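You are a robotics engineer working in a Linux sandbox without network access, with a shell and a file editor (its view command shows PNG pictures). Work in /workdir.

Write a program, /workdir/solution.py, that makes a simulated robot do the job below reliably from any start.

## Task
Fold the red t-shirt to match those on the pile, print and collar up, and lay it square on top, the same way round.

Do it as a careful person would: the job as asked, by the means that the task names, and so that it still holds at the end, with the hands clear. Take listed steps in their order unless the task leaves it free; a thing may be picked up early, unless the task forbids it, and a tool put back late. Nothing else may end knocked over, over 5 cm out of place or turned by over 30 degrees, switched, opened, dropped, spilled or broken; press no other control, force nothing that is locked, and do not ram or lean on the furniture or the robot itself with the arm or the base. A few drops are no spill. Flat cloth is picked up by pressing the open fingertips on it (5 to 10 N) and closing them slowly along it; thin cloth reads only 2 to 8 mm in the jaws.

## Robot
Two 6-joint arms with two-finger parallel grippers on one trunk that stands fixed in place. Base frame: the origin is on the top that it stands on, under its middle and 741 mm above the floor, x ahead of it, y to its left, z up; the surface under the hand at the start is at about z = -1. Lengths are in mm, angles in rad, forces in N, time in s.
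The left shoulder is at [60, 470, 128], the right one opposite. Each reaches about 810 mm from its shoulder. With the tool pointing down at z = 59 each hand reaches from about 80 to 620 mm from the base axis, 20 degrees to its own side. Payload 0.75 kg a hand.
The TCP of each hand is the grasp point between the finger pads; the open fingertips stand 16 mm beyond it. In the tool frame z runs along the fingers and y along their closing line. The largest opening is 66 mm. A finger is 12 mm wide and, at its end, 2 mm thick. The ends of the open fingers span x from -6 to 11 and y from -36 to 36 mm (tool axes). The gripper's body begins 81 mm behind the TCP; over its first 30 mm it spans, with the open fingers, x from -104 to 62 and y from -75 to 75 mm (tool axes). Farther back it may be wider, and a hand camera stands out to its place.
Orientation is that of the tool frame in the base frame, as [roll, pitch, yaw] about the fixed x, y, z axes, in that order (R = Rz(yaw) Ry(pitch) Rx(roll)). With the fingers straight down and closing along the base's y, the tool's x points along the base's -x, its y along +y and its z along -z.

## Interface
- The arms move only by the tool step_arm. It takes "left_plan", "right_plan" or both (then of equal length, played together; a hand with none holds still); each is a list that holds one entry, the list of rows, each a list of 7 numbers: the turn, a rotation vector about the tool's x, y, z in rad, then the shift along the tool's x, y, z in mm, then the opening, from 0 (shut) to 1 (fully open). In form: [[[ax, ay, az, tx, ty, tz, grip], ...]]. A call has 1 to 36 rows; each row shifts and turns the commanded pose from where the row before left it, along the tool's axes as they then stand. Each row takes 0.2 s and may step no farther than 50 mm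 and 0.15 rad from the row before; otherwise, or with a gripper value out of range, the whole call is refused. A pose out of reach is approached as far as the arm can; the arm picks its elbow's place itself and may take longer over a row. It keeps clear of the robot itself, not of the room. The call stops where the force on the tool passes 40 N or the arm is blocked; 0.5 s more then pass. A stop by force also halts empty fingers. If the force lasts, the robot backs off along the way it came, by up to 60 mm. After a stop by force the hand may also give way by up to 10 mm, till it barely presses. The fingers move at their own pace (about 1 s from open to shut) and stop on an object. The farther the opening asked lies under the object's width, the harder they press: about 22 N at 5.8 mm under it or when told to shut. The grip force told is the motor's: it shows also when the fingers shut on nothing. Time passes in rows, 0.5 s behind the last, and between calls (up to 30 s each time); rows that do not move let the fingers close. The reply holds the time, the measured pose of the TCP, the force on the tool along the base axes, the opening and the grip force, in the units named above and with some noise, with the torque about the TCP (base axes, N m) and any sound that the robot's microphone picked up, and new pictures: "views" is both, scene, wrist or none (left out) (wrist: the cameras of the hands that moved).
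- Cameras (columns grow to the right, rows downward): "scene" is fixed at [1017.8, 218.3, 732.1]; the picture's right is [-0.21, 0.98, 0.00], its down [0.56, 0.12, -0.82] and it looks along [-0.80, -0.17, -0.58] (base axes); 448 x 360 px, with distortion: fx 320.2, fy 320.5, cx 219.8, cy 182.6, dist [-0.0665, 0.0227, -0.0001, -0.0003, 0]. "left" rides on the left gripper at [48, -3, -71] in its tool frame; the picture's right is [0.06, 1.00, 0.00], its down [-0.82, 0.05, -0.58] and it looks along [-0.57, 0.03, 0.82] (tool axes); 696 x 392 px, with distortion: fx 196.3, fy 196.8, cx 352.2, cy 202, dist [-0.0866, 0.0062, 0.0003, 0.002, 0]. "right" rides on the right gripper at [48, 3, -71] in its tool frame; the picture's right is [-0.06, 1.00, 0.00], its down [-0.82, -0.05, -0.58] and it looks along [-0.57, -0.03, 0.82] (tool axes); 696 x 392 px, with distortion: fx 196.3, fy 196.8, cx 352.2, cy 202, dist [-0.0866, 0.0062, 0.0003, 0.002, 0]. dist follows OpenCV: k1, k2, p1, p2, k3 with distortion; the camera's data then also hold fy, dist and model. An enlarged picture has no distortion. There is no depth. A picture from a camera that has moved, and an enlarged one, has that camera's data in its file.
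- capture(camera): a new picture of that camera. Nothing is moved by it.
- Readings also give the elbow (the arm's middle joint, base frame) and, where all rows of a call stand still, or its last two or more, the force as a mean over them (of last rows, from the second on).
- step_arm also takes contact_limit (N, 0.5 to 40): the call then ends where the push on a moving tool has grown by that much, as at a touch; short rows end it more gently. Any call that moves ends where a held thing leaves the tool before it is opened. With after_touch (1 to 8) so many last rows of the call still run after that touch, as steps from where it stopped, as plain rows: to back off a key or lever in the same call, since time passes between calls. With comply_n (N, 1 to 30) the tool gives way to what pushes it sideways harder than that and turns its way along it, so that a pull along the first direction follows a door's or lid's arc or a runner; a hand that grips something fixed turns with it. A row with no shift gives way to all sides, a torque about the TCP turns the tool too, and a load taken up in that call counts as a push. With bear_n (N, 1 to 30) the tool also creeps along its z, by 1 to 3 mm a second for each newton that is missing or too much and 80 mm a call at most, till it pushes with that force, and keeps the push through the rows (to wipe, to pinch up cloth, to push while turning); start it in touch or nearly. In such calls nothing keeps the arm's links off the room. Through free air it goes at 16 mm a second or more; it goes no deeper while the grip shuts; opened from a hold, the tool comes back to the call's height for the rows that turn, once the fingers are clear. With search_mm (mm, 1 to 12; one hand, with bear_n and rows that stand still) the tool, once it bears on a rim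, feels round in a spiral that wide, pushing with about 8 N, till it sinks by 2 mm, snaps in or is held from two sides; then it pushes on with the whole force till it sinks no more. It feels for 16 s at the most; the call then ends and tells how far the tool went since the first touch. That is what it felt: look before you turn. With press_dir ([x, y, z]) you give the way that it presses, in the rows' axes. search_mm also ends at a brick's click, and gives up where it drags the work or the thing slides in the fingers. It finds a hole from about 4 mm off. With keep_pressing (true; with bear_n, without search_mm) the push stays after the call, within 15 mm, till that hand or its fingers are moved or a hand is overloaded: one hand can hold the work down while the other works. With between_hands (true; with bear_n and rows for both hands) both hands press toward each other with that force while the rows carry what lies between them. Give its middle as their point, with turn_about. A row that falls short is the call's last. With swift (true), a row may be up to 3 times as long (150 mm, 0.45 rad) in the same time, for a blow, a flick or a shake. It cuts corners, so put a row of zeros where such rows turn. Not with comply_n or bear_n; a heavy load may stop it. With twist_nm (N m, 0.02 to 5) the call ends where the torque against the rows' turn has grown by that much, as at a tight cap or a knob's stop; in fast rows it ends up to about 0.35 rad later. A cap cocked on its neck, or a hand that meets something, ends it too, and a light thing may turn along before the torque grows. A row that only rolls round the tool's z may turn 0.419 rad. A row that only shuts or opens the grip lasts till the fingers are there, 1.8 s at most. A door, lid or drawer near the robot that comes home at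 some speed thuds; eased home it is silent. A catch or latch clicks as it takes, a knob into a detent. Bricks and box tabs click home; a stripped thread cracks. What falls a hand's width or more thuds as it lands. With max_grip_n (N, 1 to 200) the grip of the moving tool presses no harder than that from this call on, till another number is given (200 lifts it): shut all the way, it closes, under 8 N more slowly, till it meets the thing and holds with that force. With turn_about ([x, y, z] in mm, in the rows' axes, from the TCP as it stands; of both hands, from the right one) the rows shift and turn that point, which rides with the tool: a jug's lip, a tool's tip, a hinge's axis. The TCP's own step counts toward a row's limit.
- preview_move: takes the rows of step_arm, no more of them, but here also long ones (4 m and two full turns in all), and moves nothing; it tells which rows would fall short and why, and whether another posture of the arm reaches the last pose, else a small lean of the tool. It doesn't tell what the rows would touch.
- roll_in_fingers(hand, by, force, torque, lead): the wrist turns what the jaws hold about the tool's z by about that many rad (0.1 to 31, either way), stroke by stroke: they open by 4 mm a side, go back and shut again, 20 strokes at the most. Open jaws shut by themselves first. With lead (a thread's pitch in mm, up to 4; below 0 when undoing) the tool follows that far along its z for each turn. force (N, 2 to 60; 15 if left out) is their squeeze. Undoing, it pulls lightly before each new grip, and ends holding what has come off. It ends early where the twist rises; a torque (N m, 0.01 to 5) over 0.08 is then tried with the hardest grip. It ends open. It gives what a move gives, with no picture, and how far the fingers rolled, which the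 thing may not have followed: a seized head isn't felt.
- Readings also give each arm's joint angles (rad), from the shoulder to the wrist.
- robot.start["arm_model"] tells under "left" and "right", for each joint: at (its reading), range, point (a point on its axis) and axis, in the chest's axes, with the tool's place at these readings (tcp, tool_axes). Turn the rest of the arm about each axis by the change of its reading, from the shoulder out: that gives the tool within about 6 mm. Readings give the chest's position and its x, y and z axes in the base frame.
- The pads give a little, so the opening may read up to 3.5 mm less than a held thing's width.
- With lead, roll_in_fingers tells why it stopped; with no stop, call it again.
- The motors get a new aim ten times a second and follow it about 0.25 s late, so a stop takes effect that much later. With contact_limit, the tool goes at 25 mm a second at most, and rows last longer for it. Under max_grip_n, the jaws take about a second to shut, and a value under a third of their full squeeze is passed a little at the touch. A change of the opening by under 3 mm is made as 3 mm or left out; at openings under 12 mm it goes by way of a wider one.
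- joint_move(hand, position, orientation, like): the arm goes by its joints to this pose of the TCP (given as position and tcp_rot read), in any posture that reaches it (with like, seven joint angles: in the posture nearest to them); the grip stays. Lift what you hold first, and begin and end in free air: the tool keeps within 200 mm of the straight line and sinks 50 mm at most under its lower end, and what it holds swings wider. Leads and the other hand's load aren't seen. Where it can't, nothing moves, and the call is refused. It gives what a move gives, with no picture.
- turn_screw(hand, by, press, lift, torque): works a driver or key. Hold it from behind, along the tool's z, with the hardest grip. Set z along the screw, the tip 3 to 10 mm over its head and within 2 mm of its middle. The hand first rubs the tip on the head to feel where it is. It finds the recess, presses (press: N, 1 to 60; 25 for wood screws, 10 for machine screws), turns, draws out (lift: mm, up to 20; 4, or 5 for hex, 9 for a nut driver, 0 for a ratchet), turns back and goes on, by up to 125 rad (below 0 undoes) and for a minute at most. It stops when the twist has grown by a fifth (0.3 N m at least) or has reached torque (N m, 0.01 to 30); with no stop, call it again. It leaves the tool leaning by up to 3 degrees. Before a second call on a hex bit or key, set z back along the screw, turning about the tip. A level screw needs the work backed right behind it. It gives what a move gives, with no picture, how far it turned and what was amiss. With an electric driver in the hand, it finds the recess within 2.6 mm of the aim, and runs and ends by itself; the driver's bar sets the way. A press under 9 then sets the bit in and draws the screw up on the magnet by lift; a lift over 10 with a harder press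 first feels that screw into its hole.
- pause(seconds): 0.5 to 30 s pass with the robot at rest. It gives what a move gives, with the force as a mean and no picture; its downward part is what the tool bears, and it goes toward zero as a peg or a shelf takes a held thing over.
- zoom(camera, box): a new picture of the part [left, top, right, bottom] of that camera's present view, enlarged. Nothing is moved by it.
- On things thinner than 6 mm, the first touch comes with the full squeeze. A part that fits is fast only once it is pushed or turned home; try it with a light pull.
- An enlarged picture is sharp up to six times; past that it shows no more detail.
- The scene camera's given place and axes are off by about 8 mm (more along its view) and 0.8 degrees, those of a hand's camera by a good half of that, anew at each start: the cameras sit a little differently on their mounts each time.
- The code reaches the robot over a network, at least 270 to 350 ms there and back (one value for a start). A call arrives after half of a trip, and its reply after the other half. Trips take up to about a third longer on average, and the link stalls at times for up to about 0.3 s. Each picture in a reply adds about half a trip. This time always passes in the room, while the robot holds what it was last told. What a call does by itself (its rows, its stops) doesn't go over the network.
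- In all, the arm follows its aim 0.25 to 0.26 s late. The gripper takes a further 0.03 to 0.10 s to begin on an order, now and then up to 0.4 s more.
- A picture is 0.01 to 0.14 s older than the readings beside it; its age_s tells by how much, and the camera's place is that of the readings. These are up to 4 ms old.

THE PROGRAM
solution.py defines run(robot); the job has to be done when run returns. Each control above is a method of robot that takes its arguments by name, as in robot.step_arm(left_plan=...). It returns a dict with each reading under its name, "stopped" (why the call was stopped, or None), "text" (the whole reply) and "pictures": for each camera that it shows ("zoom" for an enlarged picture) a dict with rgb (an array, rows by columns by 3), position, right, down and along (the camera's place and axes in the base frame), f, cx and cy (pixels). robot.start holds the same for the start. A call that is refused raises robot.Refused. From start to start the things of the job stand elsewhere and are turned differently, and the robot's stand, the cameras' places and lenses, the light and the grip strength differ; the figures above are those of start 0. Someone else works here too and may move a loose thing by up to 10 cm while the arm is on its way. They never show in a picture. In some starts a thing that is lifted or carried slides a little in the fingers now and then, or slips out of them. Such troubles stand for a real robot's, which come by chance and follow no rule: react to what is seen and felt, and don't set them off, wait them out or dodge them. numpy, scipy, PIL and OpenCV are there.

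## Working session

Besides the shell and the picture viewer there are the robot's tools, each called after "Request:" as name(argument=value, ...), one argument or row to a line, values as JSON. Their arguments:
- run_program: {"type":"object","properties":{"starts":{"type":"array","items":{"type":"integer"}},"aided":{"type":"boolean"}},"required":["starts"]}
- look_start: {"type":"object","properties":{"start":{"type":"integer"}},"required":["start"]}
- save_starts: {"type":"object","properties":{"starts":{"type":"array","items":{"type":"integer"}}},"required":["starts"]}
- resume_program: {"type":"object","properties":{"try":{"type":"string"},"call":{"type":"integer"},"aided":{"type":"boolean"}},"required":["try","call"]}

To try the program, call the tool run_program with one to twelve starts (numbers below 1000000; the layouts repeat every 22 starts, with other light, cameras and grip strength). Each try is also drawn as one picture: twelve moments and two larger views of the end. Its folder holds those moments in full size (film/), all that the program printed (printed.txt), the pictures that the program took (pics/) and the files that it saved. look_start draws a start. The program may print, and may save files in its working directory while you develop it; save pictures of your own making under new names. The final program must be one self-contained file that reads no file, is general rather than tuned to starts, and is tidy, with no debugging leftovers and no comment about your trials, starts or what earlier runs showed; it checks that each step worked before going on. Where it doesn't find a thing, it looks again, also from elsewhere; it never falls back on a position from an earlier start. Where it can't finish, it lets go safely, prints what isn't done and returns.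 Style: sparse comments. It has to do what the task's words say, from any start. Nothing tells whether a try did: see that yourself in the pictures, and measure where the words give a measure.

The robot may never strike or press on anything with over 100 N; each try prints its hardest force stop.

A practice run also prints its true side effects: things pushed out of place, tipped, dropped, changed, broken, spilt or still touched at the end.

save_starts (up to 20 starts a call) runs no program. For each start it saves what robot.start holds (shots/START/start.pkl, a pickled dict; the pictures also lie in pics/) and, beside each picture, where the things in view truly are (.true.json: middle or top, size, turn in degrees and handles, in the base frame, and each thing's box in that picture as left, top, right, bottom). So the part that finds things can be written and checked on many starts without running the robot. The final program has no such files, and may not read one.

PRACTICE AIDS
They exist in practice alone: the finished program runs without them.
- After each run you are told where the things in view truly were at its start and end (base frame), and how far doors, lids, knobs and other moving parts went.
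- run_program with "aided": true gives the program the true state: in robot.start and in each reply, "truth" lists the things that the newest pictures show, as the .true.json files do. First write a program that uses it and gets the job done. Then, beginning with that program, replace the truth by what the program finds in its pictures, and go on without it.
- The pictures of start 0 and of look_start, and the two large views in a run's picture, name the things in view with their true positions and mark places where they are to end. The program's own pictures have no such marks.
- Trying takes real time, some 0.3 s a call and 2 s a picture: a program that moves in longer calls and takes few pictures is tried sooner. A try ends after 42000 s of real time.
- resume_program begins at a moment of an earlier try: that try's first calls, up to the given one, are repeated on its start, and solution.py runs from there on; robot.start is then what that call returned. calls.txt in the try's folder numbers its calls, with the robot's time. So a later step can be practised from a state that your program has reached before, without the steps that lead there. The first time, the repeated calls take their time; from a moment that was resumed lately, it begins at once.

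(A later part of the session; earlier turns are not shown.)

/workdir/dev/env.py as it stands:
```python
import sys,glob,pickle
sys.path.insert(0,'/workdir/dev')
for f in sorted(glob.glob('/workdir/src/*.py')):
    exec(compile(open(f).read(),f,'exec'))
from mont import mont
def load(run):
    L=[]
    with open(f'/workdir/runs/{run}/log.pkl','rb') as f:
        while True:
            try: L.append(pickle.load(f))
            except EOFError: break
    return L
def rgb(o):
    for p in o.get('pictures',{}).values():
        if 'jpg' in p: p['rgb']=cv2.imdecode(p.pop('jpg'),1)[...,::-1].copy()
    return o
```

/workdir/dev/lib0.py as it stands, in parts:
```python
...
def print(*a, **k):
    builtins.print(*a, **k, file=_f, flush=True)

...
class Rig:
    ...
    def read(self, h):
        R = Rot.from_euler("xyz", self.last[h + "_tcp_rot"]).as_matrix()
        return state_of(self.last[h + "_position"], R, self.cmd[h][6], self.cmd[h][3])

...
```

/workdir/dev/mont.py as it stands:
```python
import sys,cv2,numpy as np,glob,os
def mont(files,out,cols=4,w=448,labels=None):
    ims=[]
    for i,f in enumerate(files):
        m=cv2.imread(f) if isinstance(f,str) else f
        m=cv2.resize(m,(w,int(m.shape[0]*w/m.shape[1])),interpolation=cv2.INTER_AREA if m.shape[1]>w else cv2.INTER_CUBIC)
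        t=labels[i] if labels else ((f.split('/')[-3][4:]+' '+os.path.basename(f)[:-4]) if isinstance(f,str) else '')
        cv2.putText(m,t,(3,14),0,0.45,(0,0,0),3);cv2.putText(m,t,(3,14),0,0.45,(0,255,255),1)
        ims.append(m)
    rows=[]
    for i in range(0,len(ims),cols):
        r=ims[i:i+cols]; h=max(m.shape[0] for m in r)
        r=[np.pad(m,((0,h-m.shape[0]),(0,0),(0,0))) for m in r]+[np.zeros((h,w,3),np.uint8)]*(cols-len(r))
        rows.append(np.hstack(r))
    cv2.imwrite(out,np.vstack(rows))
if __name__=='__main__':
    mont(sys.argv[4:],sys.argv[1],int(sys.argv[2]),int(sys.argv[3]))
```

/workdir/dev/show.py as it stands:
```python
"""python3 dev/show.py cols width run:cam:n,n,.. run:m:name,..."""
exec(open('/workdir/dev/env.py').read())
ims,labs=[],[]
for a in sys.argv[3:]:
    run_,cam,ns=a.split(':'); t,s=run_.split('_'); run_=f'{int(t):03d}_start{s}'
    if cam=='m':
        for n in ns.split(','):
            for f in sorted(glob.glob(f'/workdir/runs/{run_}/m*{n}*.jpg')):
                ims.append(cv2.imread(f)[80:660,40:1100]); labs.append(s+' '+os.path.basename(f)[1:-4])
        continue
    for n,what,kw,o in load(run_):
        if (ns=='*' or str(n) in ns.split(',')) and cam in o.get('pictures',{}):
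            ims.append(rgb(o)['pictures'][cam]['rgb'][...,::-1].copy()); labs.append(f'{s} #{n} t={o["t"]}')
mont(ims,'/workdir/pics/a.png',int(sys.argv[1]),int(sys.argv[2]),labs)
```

View /workdir/pics/a.png

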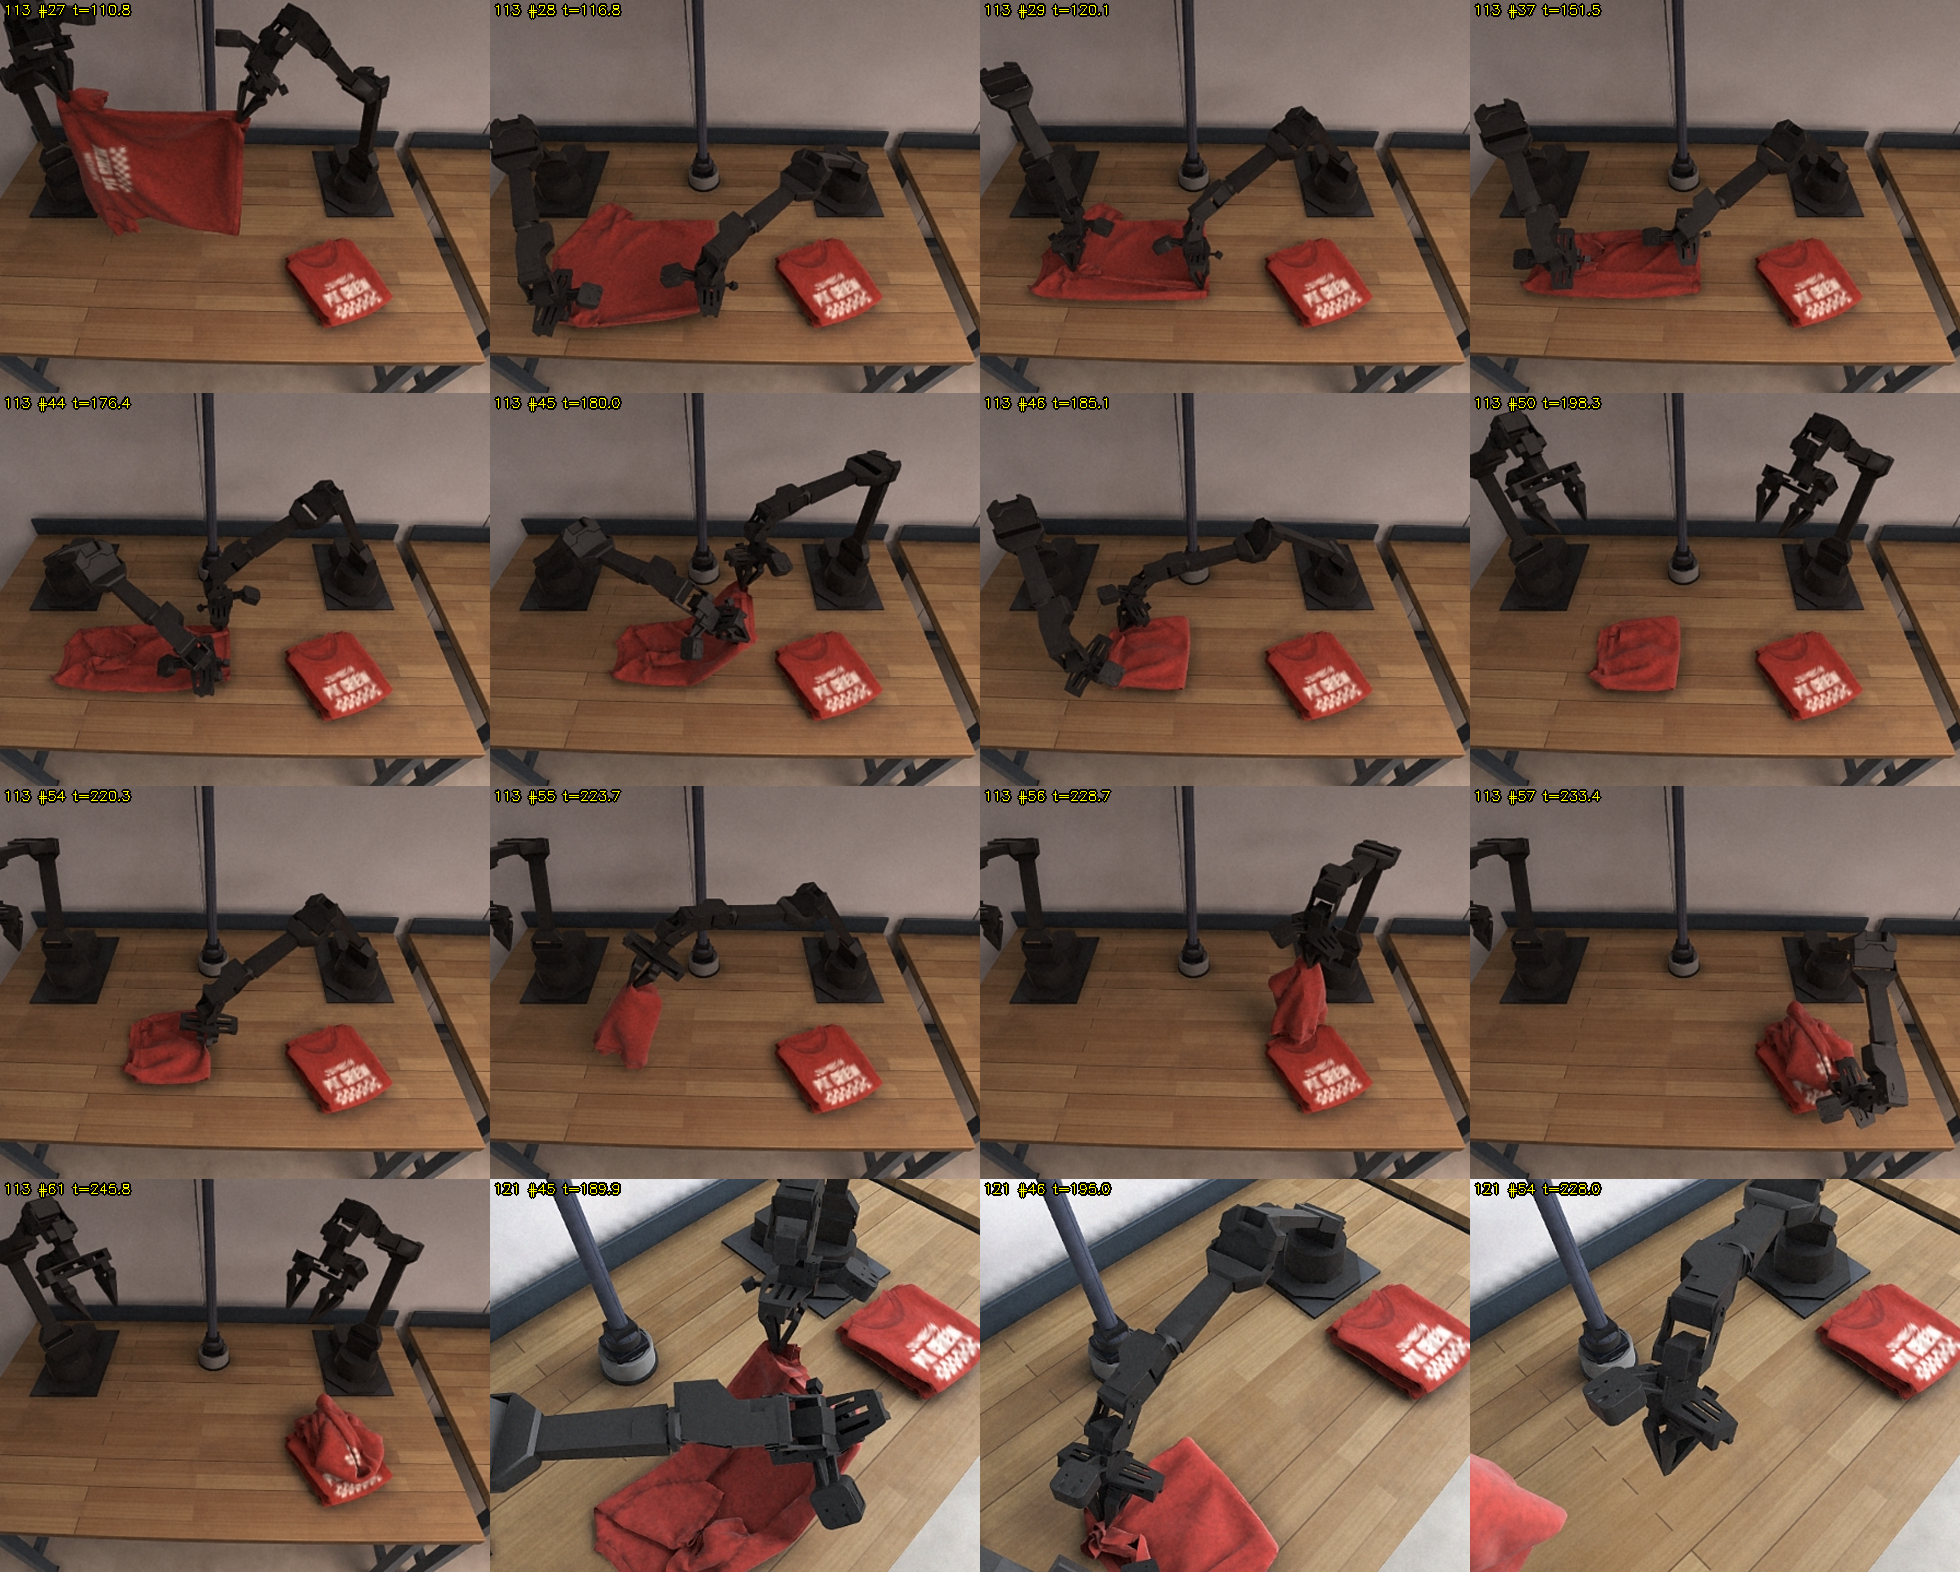

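```bash
cd /workdir && python3 dev/show.py 4 490 9_61:m:23_look,32_look 9_116:m:23_look,33_look 9_14:m:23_look,33_look,34_look 9_119:m:2?_look,3?_look,4?_look,5?_look 9_128:m:19_look,2?_look,3?_look,40_look 9_114:m:19_look,2?_look,3?_look,40_look && for s in 61 121 119 114; do echo == $s; grep -E "^box|^flanks|^no plan|^fold_side|^turn_over|^felt" runs/009_start$s/verbose.txt | sed 's/np.float64//g' | cut -c1-200; done; cat > /tmp/a.py <<'E'
exec(open('/workdir/dev/env.py').read())
for r,n in (('116',30),('128',43),('14',44),('14',37)):
    for l in load('009_start'+r):
        if l[0]==n and l[3]: print(r,[x for x in l[3]['text'].split('\n') if 'reach' in x or 'angles' in x or 'stopped' in x])
E
python3 /tmp/a.py; grep -E "^\[(29|35|36|37)\]|^plan|^felt" runs/009_start14/verbose.txt | cut -c1-220;  grep -E "^\[(28|29)\]|^plan" runs/009_start116/verbose.txt | cut -c1-220; grep -E "^plan" runs/009_start128/verbose.txt | cut -c1-220
```

```text
== 61
felt {'left': (-6.7), 'right': (-7.0)}
box [264. -97.] -95.0 146 193 0.96 ink 68.75
flanks []
box [ 404. -212.] -91.0 164 383 0.93 ink 0.0
flanks []
== 121
felt {'left': (-1.8), 'right': (0.4)}
box [333. -66.] -50.0 146 198 0.96 ink 6.25
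flanks []
box [ 360. -240.] -89.0 297 354 1.02 ink 3700.0
flanks [([204.0, -70.0], 2, 1, 2, 348, 293)]
turn_over True [520.  55.] -90.0 50 {'left': (-1.61), 'right': (0.97)}
box [ 310. -161.] -93.0 297 460 1.04 ink 0.0
flanks [([173.0, 74.0], 268, -1, 1, 290, 464)]
fold_side {'left': array([-2.6104304 , 23.79026073]), 'right': array([ 77.82214318, 357.72336886])} {'left': (-81.67506803866411), 'right': (-79.07098861053487)}
box [ 343. -159.] -91.0 222 465 0.98 ink 0.0
box [ 336. -118.] -94.0 251 221 0.98 ink 0.0
flanks []
box [ 344. -309.] -57.0 190 183 0.97 ink 0.0
flanks []
no plan 0 []
== 119
felt {'left': (0.3), 'right': (-2.0)}
box [106. 158.] 119.0 146 199 0.97 ink 412.5
flanks []
box [364. 222.] 90.0 305 348 1.06 ink 5462.5
flanks [([211.0, 50.0], 0, -1, 2, 341, 303), ([210.0, 393.0], 1, 1, 2, 342, 302)]
turn_over True [520. -55.] 90.0 50 {'right': (1.58), 'left': (-0.81)}
box [317. 147.] 87.0 254 331 1.01 ink 543.75
flanks [([170.0, 10.0], -282, 1, 2, 257, 365)]
turn_over True [520. -55.] 90.0 50 {'right': (0.2), 'left': (2.39)}
box [317. 143.] 92.0 283 421 1.01 ink 0.0
flanks [([189.0, -75.0], -267, 1, 2, 273, 433)]
fold_side {'right': array([-4.58194017, 25.26145512]), 'left': array([ 41.52177317, 319.08122716])} {'right': (-62.147328749605094), 'left': (-79.2789151868252)}
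box [345. 136.] 89.0 196 415 0.99 ink 0.0
flanks []
== 114
felt {'left': (0.0), 'right': (-0.6)}
box [ 364. -295.] -79.0 149 193 0.97 ink 18.75
flanks []
no plan 0 []
box [ 344. -204.] -51.0 159 251 1.0 ink 0.0
flanks []
box [ 308. -230.] -100.0 310 347 1.04 ink 0.0
flanks [([194.0, -28.0], -12, 1, 4, 346, 307), ([124.0, -374.0], -10, -1, 3, 344, 329)]
turn_over False [520. -35.] -98.0 80 {'left': (-1.49), 'right': (0.4)}
box [ 329. -223.] -92.0 341 388 1.03 ink 0.0
flanks []
no plan 0 []
box [ 362. -190.] -98.0 283 351 0.97 ink 0.0
flanks []
no plan 0 []
box [ 364. -195.] -97.0 270 347 0.96 ink 0.0
flanks []
116 ['left_joint angles: [1.117, 0.691, 0.0, 1.307, -0.557, 0.929, -0.23]', "left hand out of reach, approached as far as the arm can: row 1 (row 1: the arm can't take that pose from this posture; short by 0.0 mm and 0.07 rad)", 'right_joint angles: [0.649, 0.024, 0.0, 2.375, -0.744, 0.436, 2.899]']
128 ['left_joint angles: [1.281, 0.599, 0.0, 1.356, -0.016, 1.166, -0.103]', 'right_joint angles: [0.635, -0.459, 0.0, 2.697, 0.005, 0.817, 1.203]', "right hand out of reach, approached as far as the arm can: row 4 (row 4: the arm would meet the robot's body; short by 12.0 mm and 0.0 rad)"]
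14 ['left_joint angles: [1.41, 0.555, 0.0, 1.51, -0.066, 1.007, -0.098]', 'right_joint angles: [1.138, -0.3, 0.0, 2.677, 0.023, 0.73, 1.534]', "right hand out of reach, approached as far as the arm can: row 5 (row 5: the arm would meet the robot's body; short by 3.0 mm and 0.0 rad)"]
14 ['left_joint angles: [1.388, 0.564, 0.0, 1.496, -0.077, 1.018, -0.11]', 'right_joint angles: [1.161, -0.251, 0.0, 2.669, -0.014, 0.681, 1.67]', 'stopped in row 7 (right hand): the force on the tool passed its limit at 63 N (the readings are from after the stop); the commanded pose is now the measured one']
felt {'left': np.float64(0.0), 'right': np.float64(-1.1)}
plan 0.16 0 [] {'left': [191.82, -91.3, -8.25, -1.22, 0.0, 0.0, 0.9], 'right': [320.45, -220.79, -8.25, -0.21, 0.0, -0.0, 0.9]}
plan 0.58 2 ["stop 2 each other {'left': [230.8, -71.5, 201.8, -0.1, 0.1, -0.3], 'right': [421.4, -59.0, 201.8, 0.7, 0.1, 0.1]}"] {'left': [236.68, -81.36, -8.25, -0.22, -0.01, -0.06, 0.65], 'right': [421.43, -43.96, -8.
[29] carry<handle t=122.3 real=1329 rows=24 | l [481 -17  22] e[-18 -16  -3] F[-5 -3  0] w3.8 | r [ 498 -355   22] e[-9 27  0] F[-8  6  1] w3.8
plan 0.16 0 [] {'left': [163.2, 2.68, -8.25, -1.55, 0.06, 0.0, 0.65], 'right': [137.57, -291.06, -8.25, -0.5, 0.03, 0.05, 0.65]}
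[35] pinch<handle t=147.4 real=1452 rows=28 | l [163   3 117] e[ 4  3 -6] F[-1  8 -2] w42.9 | r [ 138 -291  117] e[3 0 0] F[1 1 4] w44.7
[36] pinch<handle t=149.9 real=1464 rows=4 | l [163   3   7] e[3 0 0] F[ 1 -1  3] w42.9 | r [ 138 -291    7] e[3 2 0] F[0 0 3] w44.7
[37] carry<pinch t=152.3 real=1530 rows=8 stops so far: 1, the hardest at 63 N stopped in row 7 (right hand): the force on the tool passed its limit at 63 N (the readings are from after the | l [163   3  17] e[  5   0 -2
plan 0.16 0 [] {'left': [159.64, 2.67, -8.25, -1.54, 0.06, 0.0, 0.65], 'right': [134.27, -300.03, -8.25, -0.42, 0.02, 0.05, 0.65]}
plan 0.14 0 [] {'left': [288.93, -74.61, -5.92, 1.77, 0.01, -0.05, 0.9], 'right': [377.52, -237.78, -5.92, -0.51, 0.0, -0.0, 0.9]}
plan 0.26 0 [] {'left': [217.77, -85.91, -5.92, 0.02, 0.0, -0.06, 0.65], 'right': [456.16, -34.62, -5.92, -2.05, 0.08, 0.02, 0.65]}
[28] carry<handle t=120.5 real=1399 rows=23 | l [488  31  24] e[-12 -14   0] F[-4 -1  0] w3.1 | r [ 528 -305   24] e[-13  24   0] F[-7  6  1] w4.3
[29] carry<handle t=124.0 real=1518 rows=9 | l [415  31  12] e[-14 -15  -9] F[  3 -16   0] w3.1 | r [ 375 -305   12] e[ 0 15  6] F[1 8 2] w4.3
plan 0.16 0 [] {'left': [197.35, -10.9, -5.92, -0.73, 0.0, 0.0, 0.9], 'right': [422.27, -350.31, -5.92, -1.03, 0.0, -0.0, 0.9]}
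plan 0.0 0 [] {'right': [418.17, -164.53, -5.23, -1.79, 0.0, 0.0, 0.9]}
plan 0.16 0 [] {'left': [269.26, -8.42, -5.23, -0.58, 0.0, 0.0, 0.9], 'right': [397.76, -255.57, -5.23, -1.33, -0.0, 0.0, 0.9]}
plan 0.68 0 [] {'left': [239.57, 7.38, -5.23, -0.28, -0.02, -0.06, 0.65], 'right': [473.42, -26.06, -5.23, 0.33, 0.21, 0.01, 0.65]}
plan 0.16 0 [] {'left': [202.12, -9.11, -5.23, -1.48, 0.06, 0.01, 0.65], 'right': [195.52, -368.38, -5.23, -0.55, 0.03, 0.05, 0.65]}
plan 0.16 0 [] {'left': [201.12, -9.08, -5.23, -1.48, 0.06, 0.01, 0.65], 'right': [195.52, -369.17, -5.23, -0.55, 0.03, 0.05, 0.65]}
```

View /workdir/pics/a.png

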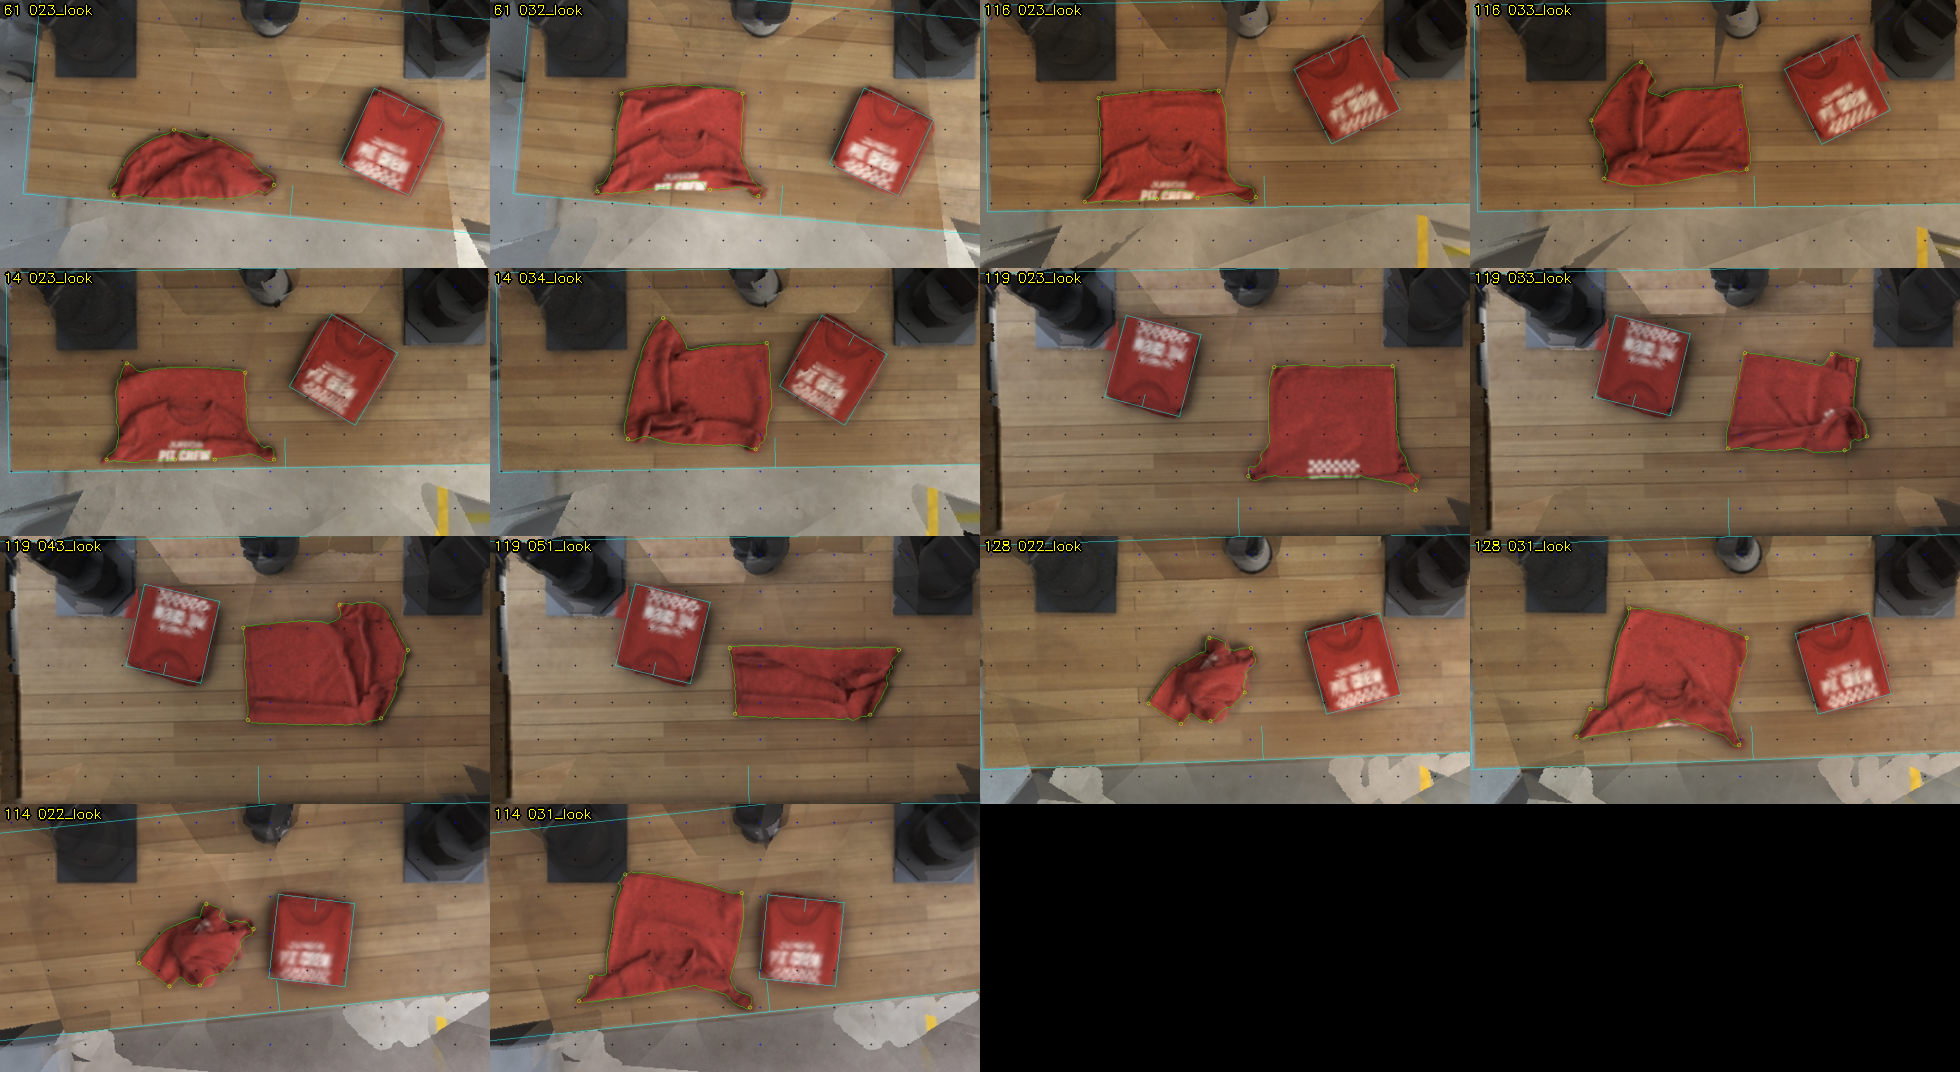

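```bash
cd /workdir && sed 's/stopped in.*| l/STOP | l/; s/left hand out.*| l/OOR | l/' runs/009_start14/verbose.txt | grep -E "^\[(2[6-9]|3[0-6])\]" | cut -c1-200; echo; sed 's/left hand out.*| l/OOR | l/' runs/009_start116/verbose.txt | grep -E "^\[(2[6-9]|3[0-5])\]" | cut -c1-200; for s in 119 114 128 121; do echo; grep -E "carry|let_go" runs/009_start$s/verbose.txt | cut -c1-170 | sed -n '5,14p'; done; python3 - <<'E'
import glob,json,numpy as np
for d in sorted(glob.glob('/workdir/shots/*'),key=lambda s:int(s.split('/')[-1])):
    P=[]
    for f in glob.glob(d+'/**/*.true.json',recursive=True):
        t=json.load(open(f)); t=t if isinstance(t,list) else t.get('things',t)
        P+=[x for x in t if 'folded' in x['name']]
    if not P: print(d,'none'); continue
    p=max(P,key=lambda x:x['centre'][2]); c=np.array(p['centre'][:2]); a=np.radians(p['yaw']+90); u=np.array([np.cos(a),np.sin(a)]); v=np.array([u[1],-u[0]])
    S=np.array([60,-470*np.sign(c[1])])
    print(d.split('/')[-1],c,round(p['yaw']+90),'fold end',round(min(np.linalg.norm(c-102*u+s*92*v-S) for s in(1,-1))),'collar end',round(min(np.linalg.norm(c+120*u+s*92*v-S) for s in(1,-1))),end=' ; ')
E
```

```text
[26] pinch<handle t=107.7 real=919 rows=4 | l [237 -81   7] e[ 5  1 -1] F[ 1 -1  2] w44.4 | r [421 -44   7] e[2 1 2] F[2 2 3] w42.3
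[27] carry<pinch t=110.8 real=1024 rows=8 | l [237 -81  17] e[  1   4 -12] F[-3  7 -1] w4.3 | r [421 -44  17] e[  1  -3 -10] F[-4 -5 -2] w4.1
[28] carry<handle t=115.9 real=1187 rows=19 | l [279  68 440] e[ -9 -21 -18] F[  1 -13   0] w3.8 | r [ 255 -268  480] e[ -2  17 -11] F[ 2 11 -4] w3.8
[29] carry<handle t=122.3 real=1329 rows=24 | l [481 -17  22] e[-18 -16  -3] F[-5 -3  0] w3.8 | r [ 498 -355   22] e[-9 27  0] F[-8  6  1] w3.8
[30] carry<handle t=125.5 real=1383 rows=9 | l [408 -12  10] e[-17 -16  -8] F[  3 -18   2] w3.5 | r [ 344 -344   10] e[ 4 15  6] F[ 3 10  2] w3.8
[31] let_go<handle t=128.2 real=1429 rows=5 | l [388 -10 130] e[  2   4 -23] F[ 0  0 -3] w29.6 | r [ 325 -343  130] e[-2 -3 -8] F[ 0  0 -3] w29.6
[32] tour<look t=132.3 real=1435 rows=15 | l [420 280 280] e[ 1 -1 -8] F[-2  2 -4] w63.8 | r [ 420 -280  280] e[-2  1 -2] F[-6 -2 -6] w65.8
[33] tour<look t=134.6 real=1438 rows=5 | l [210 280 290] e[ 2 -4 -2] F[ 4 -4  3] w63.8 | r [ 210 -280  290] e[ 1  4 -1] F[3 3 2] w65.8
[34] tour<look t=139.2 real=1444 rows=17 | l [300 200 410] e[ 0 -1 -4] F[-2  1 -2] w63.8 | r [ 300 -200  410] e[-4  0 -5] F[-4 -2 -4] w65.8
[35] pinch<handle t=147.4 real=1452 rows=28 | l [163   3 117] e[ 4  3 -6] F[-1  8 -2] w42.9 | r [ 138 -291  117] e[3 0 0] F[1 1 4] w44.7
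[36] pinch<handle t=149.9 real=1464 rows=4 | l [163   3   7] e[3 0 0] F[ 1 -1  3] w42.9 | r [ 138 -291    7] e[3 2 0] F[0 0 3] w44.7

[26] carry<pinch t=109.4 real=1110 rows=8 | l [218 -86  19] e[ 4  1 -9] F[-3 10 -1] w3.1 | r [456 -35  19] e[ -1  -5 -14] F[-3 -3 -3] w4.6
[27] carry<handle t=114.6 real=1283 rows=18 | l [280  81 442] e[ -4 -17 -13] F[  4 -17   6] w3.1 | r [ 280 -255  482] e[  1  15 -11] F[ 1 10 -5] w4.3
[28] carry<handle t=120.5 real=1399 rows=23 | l [488  31  24] e[-12 -14   0] F[-4 -1  0] w3.1 | r [ 528 -305   24] e[-13  24   0] F[-7  6  1] w4.3
[29] carry<handle t=124.0 real=1518 rows=9 | l [415  31  12] e[-14 -15  -9] F[  3 -16   0] w3.1 | r [ 375 -305   12] e[ 0 15  6] F[1 8 2] w4.3
[30] let_go<handle t=131.6 real=1777 rows=5 OOR | l [396  31 132] e[  -6  -28 -125] F[ 1 -2  4] w29.5 | r [ 356 -305  132] e[  22    1 -117] F[0 1 2] w30.2
[31] tour<look t=135.0 real=1845 rows=13 | l [420 280 280] e[27 31 -1] F[-8  3 -5] w63.6 | r [ 420 -280  280] e[-2 -1 -4] F[-6 -3 -4] w66.0
[32] tour<look t=137.3 real=1848 rows=5 | l [210 280 290] e[32 29  5] F[ 3 -2  4] w63.6 | r [ 210 -280  290] e[ 0  0 -4] F[3 3 3] w66.0
[33] tour<look t=141.9 real=1853 rows=17 | l [300 200 410] e[29 33  0] F[-3  3 -5] w63.6 | r [ 300 -200  410] e[-2 -1 -9] F[-1 -1 -4] w66.0
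[34] pinch<handle t=149.2 real=1861 rows=22 | l [197 -11 119] e[31 31  3] F[-3  7 -2] w60.5 | r [ 422 -350  119] e[-2 -1 -3] F[-2 -1  1] w60.0
[35] pinch<handle t=152.4 real=1886 rows=4 | l [197 -11   8] e[30 29  8] F[2 0 2] w60.5 | r [ 422 -350    8] e[ 0 -1 -1] F[2 0 3] w59.0

[26] carry<pinch t=113.4 real=1077 rows=8 | l [486  28  21] e[ 1  3 -7] F[ 4 -4  0] w4.2 | r [238  68  21] e[  1  -6 -20] F[ 2  4 -1] w2.7
[27] carry<handle t=118.7 real=1252 rows=18 | l [280 255 484] e[ 2 -9 -6] F[ 2 -6  2] w3.8 | r [280 -81 444] e[ -3  11 -12] F[3 8 6] w2.7
[28] carry<handle t=124.8 real=1382 rows=23 | l [528 305  26] e[-5 -8  4] F[-6  0  0] w3.8 | r [488 -31  26] e[-4  2 -3] F[-9 -6  0] w2.7
[29] carry<handle t=128.0 real=1499 rows=9 | l [376 305  14] e[ 4 -4  7] F[ 2 -3  2] w3.8 | r [416 -31  14] e[ -2   0 -12] F[ 4 10  0] w2.7
[30] let_go<handle t=130.9 real=1609 rows=5 | l [357 305 135] e[ 2  1 -6] F[ 2  0 -4] w30.0 | r [397 -31 135] e[  3  -4 -19] F[ 0  1 -3] w29.6
[36] carry<pinch t=161.0 real=1911 rows=8 | l [198 249  21] e[ 3  5 -6] F[ 0  0 -4] w3.0 | r [190  30  21] e[  4  -6 -17] F[ 0 -2 -3] w3.0
[37] carry<handle t=167.4 real=2063 rows=24 | l [280 255 484] e[-4 -4 -1] F[-3  2 -7] w3.0 | r [280 -81 444] e[  2  10 -11] F[3 6 4] w3.0
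[38] carry<handle t=173.6 real=2280 rows=23 | l [528 305  26] e[-4 -1  2] F[-7  0  0] w3.0 | r [488 -31  26] e[-1 -2 -5] F[-3 -2  0] w3.0
[39] carry<handle t=176.9 real=2374 rows=9 | l [376 305  14] e[5 0 7] F[ 0 -2  3] w3.0 | r [416 -31  14] e[  3  -3 -13] F[4 8 0] w3.0
[40] let_go<handle t=184.1 real=2670 rows=5 | l [357 305 135] e[ 2  3 -7] F[ 1 -1 -4] w30.0 | r [397 -31 135] e[  3  -4 -22] F[ 0  1 -4] w30.0

[26] carry<handle t=99.1 real=722 rows=20 | l [300 -50 467] e[  1 -14 -28] F[ 2 -2 -4] w4.6 | r [ 300 -470  467] e[ 0 -3 -5] F[ 2 -1  6] w4.3
[27] carry<handle t=103.9 real=858 rows=17 | l [480 -50   9] e[-3  5 -9] F[-7  8  1] w4.6 | r [ 480 -470    9] e[-7  0 -2] F[-5  0  0] w4.1
[28] let_go<handle t=107.0 real=943 rows=6 | l [470 -38 131] e[  3   2 -32] F[ 0 -2 -2] w29.5 | r [ 480 -470  134] e[ -6   1 -15] F[ 2  0 -3] w30.0
[34] carry<pinch t=134.5 real=1219 rows=8 | l [215 -56  22] e[ -4   4 -20] F[ 0  1 -3] w2.9 | r [466 -60  22] e[ -3  -4 -13] F[-2 -2 -3] w4.9
[35] carry<handle t=139.6 real=1323 rows=18 | l [290  54 445] e[ -7 -17 -18] F[-1 -6 -1] w2.9 | r [ 243 -279  485] e[ 2 10 -3] F[ 1  6 -4] w4.8
[36] carry<handle t=146.1 real=1515 rows=25 | l [485 -54  27] e[-16  -9  -7] F[-4  1  1] w2.9 | r [ 478 -393   27] e[-9 14 -2] F[-6  4  0] w4.8
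[37] carry<handle t=147.7 real=1585 rows=1 | l [495 -56   9] e[-14 -10  -6] F[-7  5  1] w2.9 | r [ 488 -394    9] e[-8 14 -1] F[-6  3  2] w4.8
[38] let_go<handle t=151.7 real=1728 rows=5 | l [483 -41 129] e[  0   2 -29] F[ 1 -1 -3] w30.0 | r [ 488 -394  134] e[ -6  -1 -15] F[ 1  0 -4] w29.7
[44] carry<pinch t=178.8 real=1885 rows=8 | r [  97 -270   22] e[ 1 -2 -4] F[ 0  0 -3] w4.8
[45] carry<handle t=181.8 real=1957 rows=9 | r [280 -60   7] e[ 0 -3  0] F[-2 -3  3] w4.8

[26] carry<handle t=107.5 real=939 rows=24 | l [300 -10 465] e[  2  -6 -16] F[ 0 -1 -4] w4.8 | r [ 300 -430  465] e[1 2 1] F[2 2 2] w4.6
[27] carry<handle t=112.4 real=1085 rows=17 | l [500 -10   7] e[-2  1 -4] F[-9 10  0] w4.8 | r [ 500 -430    7] e[-7  1 -1] F[-6  0  0] w3.4
[28] let_go<handle t=115.2 real=1149 rows=5 | l [491  -1 130] e[  0   1 -25] F[ 0  0 -4] w29.8 | r [ 500 -430  132] e[ -3   1 -13] F[ 1  0 -2] w29.3
[34] carry<pinch t=139.5 real=1311 rows=8 | l [240   7  20] e[ -3   5 -15] F[ 2 -4 -3] w3.6 | r [473 -26  20] e[ -4  -3 -12] F[-5 -6 -2] w5.5
[35] carry<handle t=144.6 real=1407 rows=17 | l [280  81 443] e[-1 -6 -9] F[  4 -11   9] w3.4 | r [ 280 -255  483] e[ 1  8 -6] F[3 5 2] w5.3
[36] carry<handle t=150.7 real=1600 rows=23 | l [488  31  25] e[-8 -6 -3] F[-7  4  0] w3.4 | r [ 528 -305   25] e[-10   9  -2] F[-6  0  0] w5.3
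[37] carry<handle t=152.3 real=1671 rows=1 | l [498  31   7] e[-6 -8 -1] F[ 2 -6  1] w3.4 | r [ 538 -305    7] e[-10   9  -2] F[-7  0  1] w5.3
[38] let_go<handle t=155.2 real=1755 rows=5 | l [492  37 131] e[  0  -1 -21] F[ 0  0 -3] w29.3 | r [ 538 -305  132] e[ -3   0 -17] F[ 0  1 -2] w29.3

[26] carry<pinch t=111.0 real=1031 rows=8 | l [230 -84  19] e[  0   3 -14] F[-1  3 -3] w3.7 | r [466 -45  19] e[ 0 -2 -9] F[-8 -8 -1] w3.5
[27] carry<handle t=116.1 real=1176 rows=18 | l [280  81 442] e[-2 -4 -8] F[ 2 -3  2] w3.7 | r [ 280 -255  482] e[ 5  6 -6] F[ 1  0 -4] w3.2
[28] carry<handle t=122.2 real=1292 rows=23 | l [488  31  24] e[-3  0  1] F[-5  6  1] w3.7 | r [ 528 -305   24] e[-7 -1 -2] F[-8 -3  0] w3.0
[29] carry<handle t=125.6 real=1344 rows=9 | l [417  31  12] e[ -1   1 -11] F[ 5 -8 -2] w3.7 | r [ 377 -305   12] e[1 1 3] F[0 1 3] w3.0
[30] let_go<handle t=128.5 real=1388 rows=5 | l [398  31 132] e[  0   1 -12] F[ 0  0 -4] w29.7 | r [ 358 -305  132] e[-3 -1 -9] F[ 0  0 -3] w29.9
[36] carry<pinch t=158.3 real=1667 rows=8 | l [185  50  19] e[ -1   4 -12] F[ 0  1 -5] w2.3 | r [  93 -281   19] e[ 0 -4 -1] F[ 1  1 -4] w2.3
[37] carry<handle t=162.4 real=1792 rows=13 | l [301  46  12] e[ 0 -1  1] F[-6  8  0] w2.3 | r [ 364 -291   12] e[-5 -1  1] F[-5 -2  0] w2.3
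[38] let_go<handle t=165.4 real=1862 rows=6 | l [320  45 132] e[ -1  -1 -14] F[ 0 -1 -2] w29.4 | r [ 383 -291  132] e[ -2  -1 -13] F[ 1  0 -3] w29.4
[44] carry<pinch t=186.4 real=1938 rows=8 | l [252  47  19] e[  5   5 -10] F[ 2  0 -3] w3.5 | r [430  40  19] e[ -8   0 -18] F[-1  2 -1] w3.7
[45] carry<fold_in_half t=189.9 real=2065 rows=10 | l [263 115 189] e[ 5 -2 -4] F[ 4 -6  0] w3.5 | r [423 112 189] e[ -5   4 -28] F[-1  2 -3] w3.5
0 [290. 248.] 170 fold end 686 collar end 655 ; 1 [181. 214.] 192 fold end 660 collar end 570 ; 2 [367. 448.] 196 fold end 960 collar end 826 ; 3 [402. 345.] 203 fold end 903 collar end 734 ; 4 [322. 112.] 176 fold end 601 collar end 517 ; 5 [262. 222.] 187 fold end 689 collar end 594 ; 6 [243. 210.] 208 fold end 720 collar end 556 ; 7 [306. 176.] 197 fold end 695 collar end 546 ; 8 [367. 366.] 156 fold end 798 collar end 817 ; 9 [ 219. -259.] -14 fold end 621 collar end 732 ; 10 [311. 380.] 193 fold end 867 collar end 750 ; 11 [288. 246.] 182 fold end 711 collar end 630 ; 12 [349. 141.] 177 fold end 643 collar end 551 ; 13 [ 155. -247.] -35 fold end 587 collar end 752 ; 14 [230. 196.] 150 fold end 576 collar end 647 ; 15 [395. 464.] 178 fold end 944 collar end 872 ; 16 [349. 290.] 157 fold end 724 collar end 736 ; 17 [337. 330.] 157 fold end 754 collar end 773 ; 18 [294. 278.] 197 fold end 777 collar end 642 ; 19 [285. 202.] 210 fold end 737 collar end 558 ; 20 [272. 302.] 172 fold end 731 collar end 702 ; 21 [314. 346.] 208 fold end 873 collar end 705 ; 22 [290. 248.] 170 fold end 686 collar end 655 ; 23 [181. 214.] 192 fold end 660 collar end 570 ; 24 [367. 448.] 196 fold end 960 collar end 826 ; 25 [402. 345.] 203 fold end 903 collar end 734 ; 44 [290. 248.] 170 fold end 686 collar end 655 ; 45 [181. 214.] 192 fold end 660 collar end 570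 ; 
```

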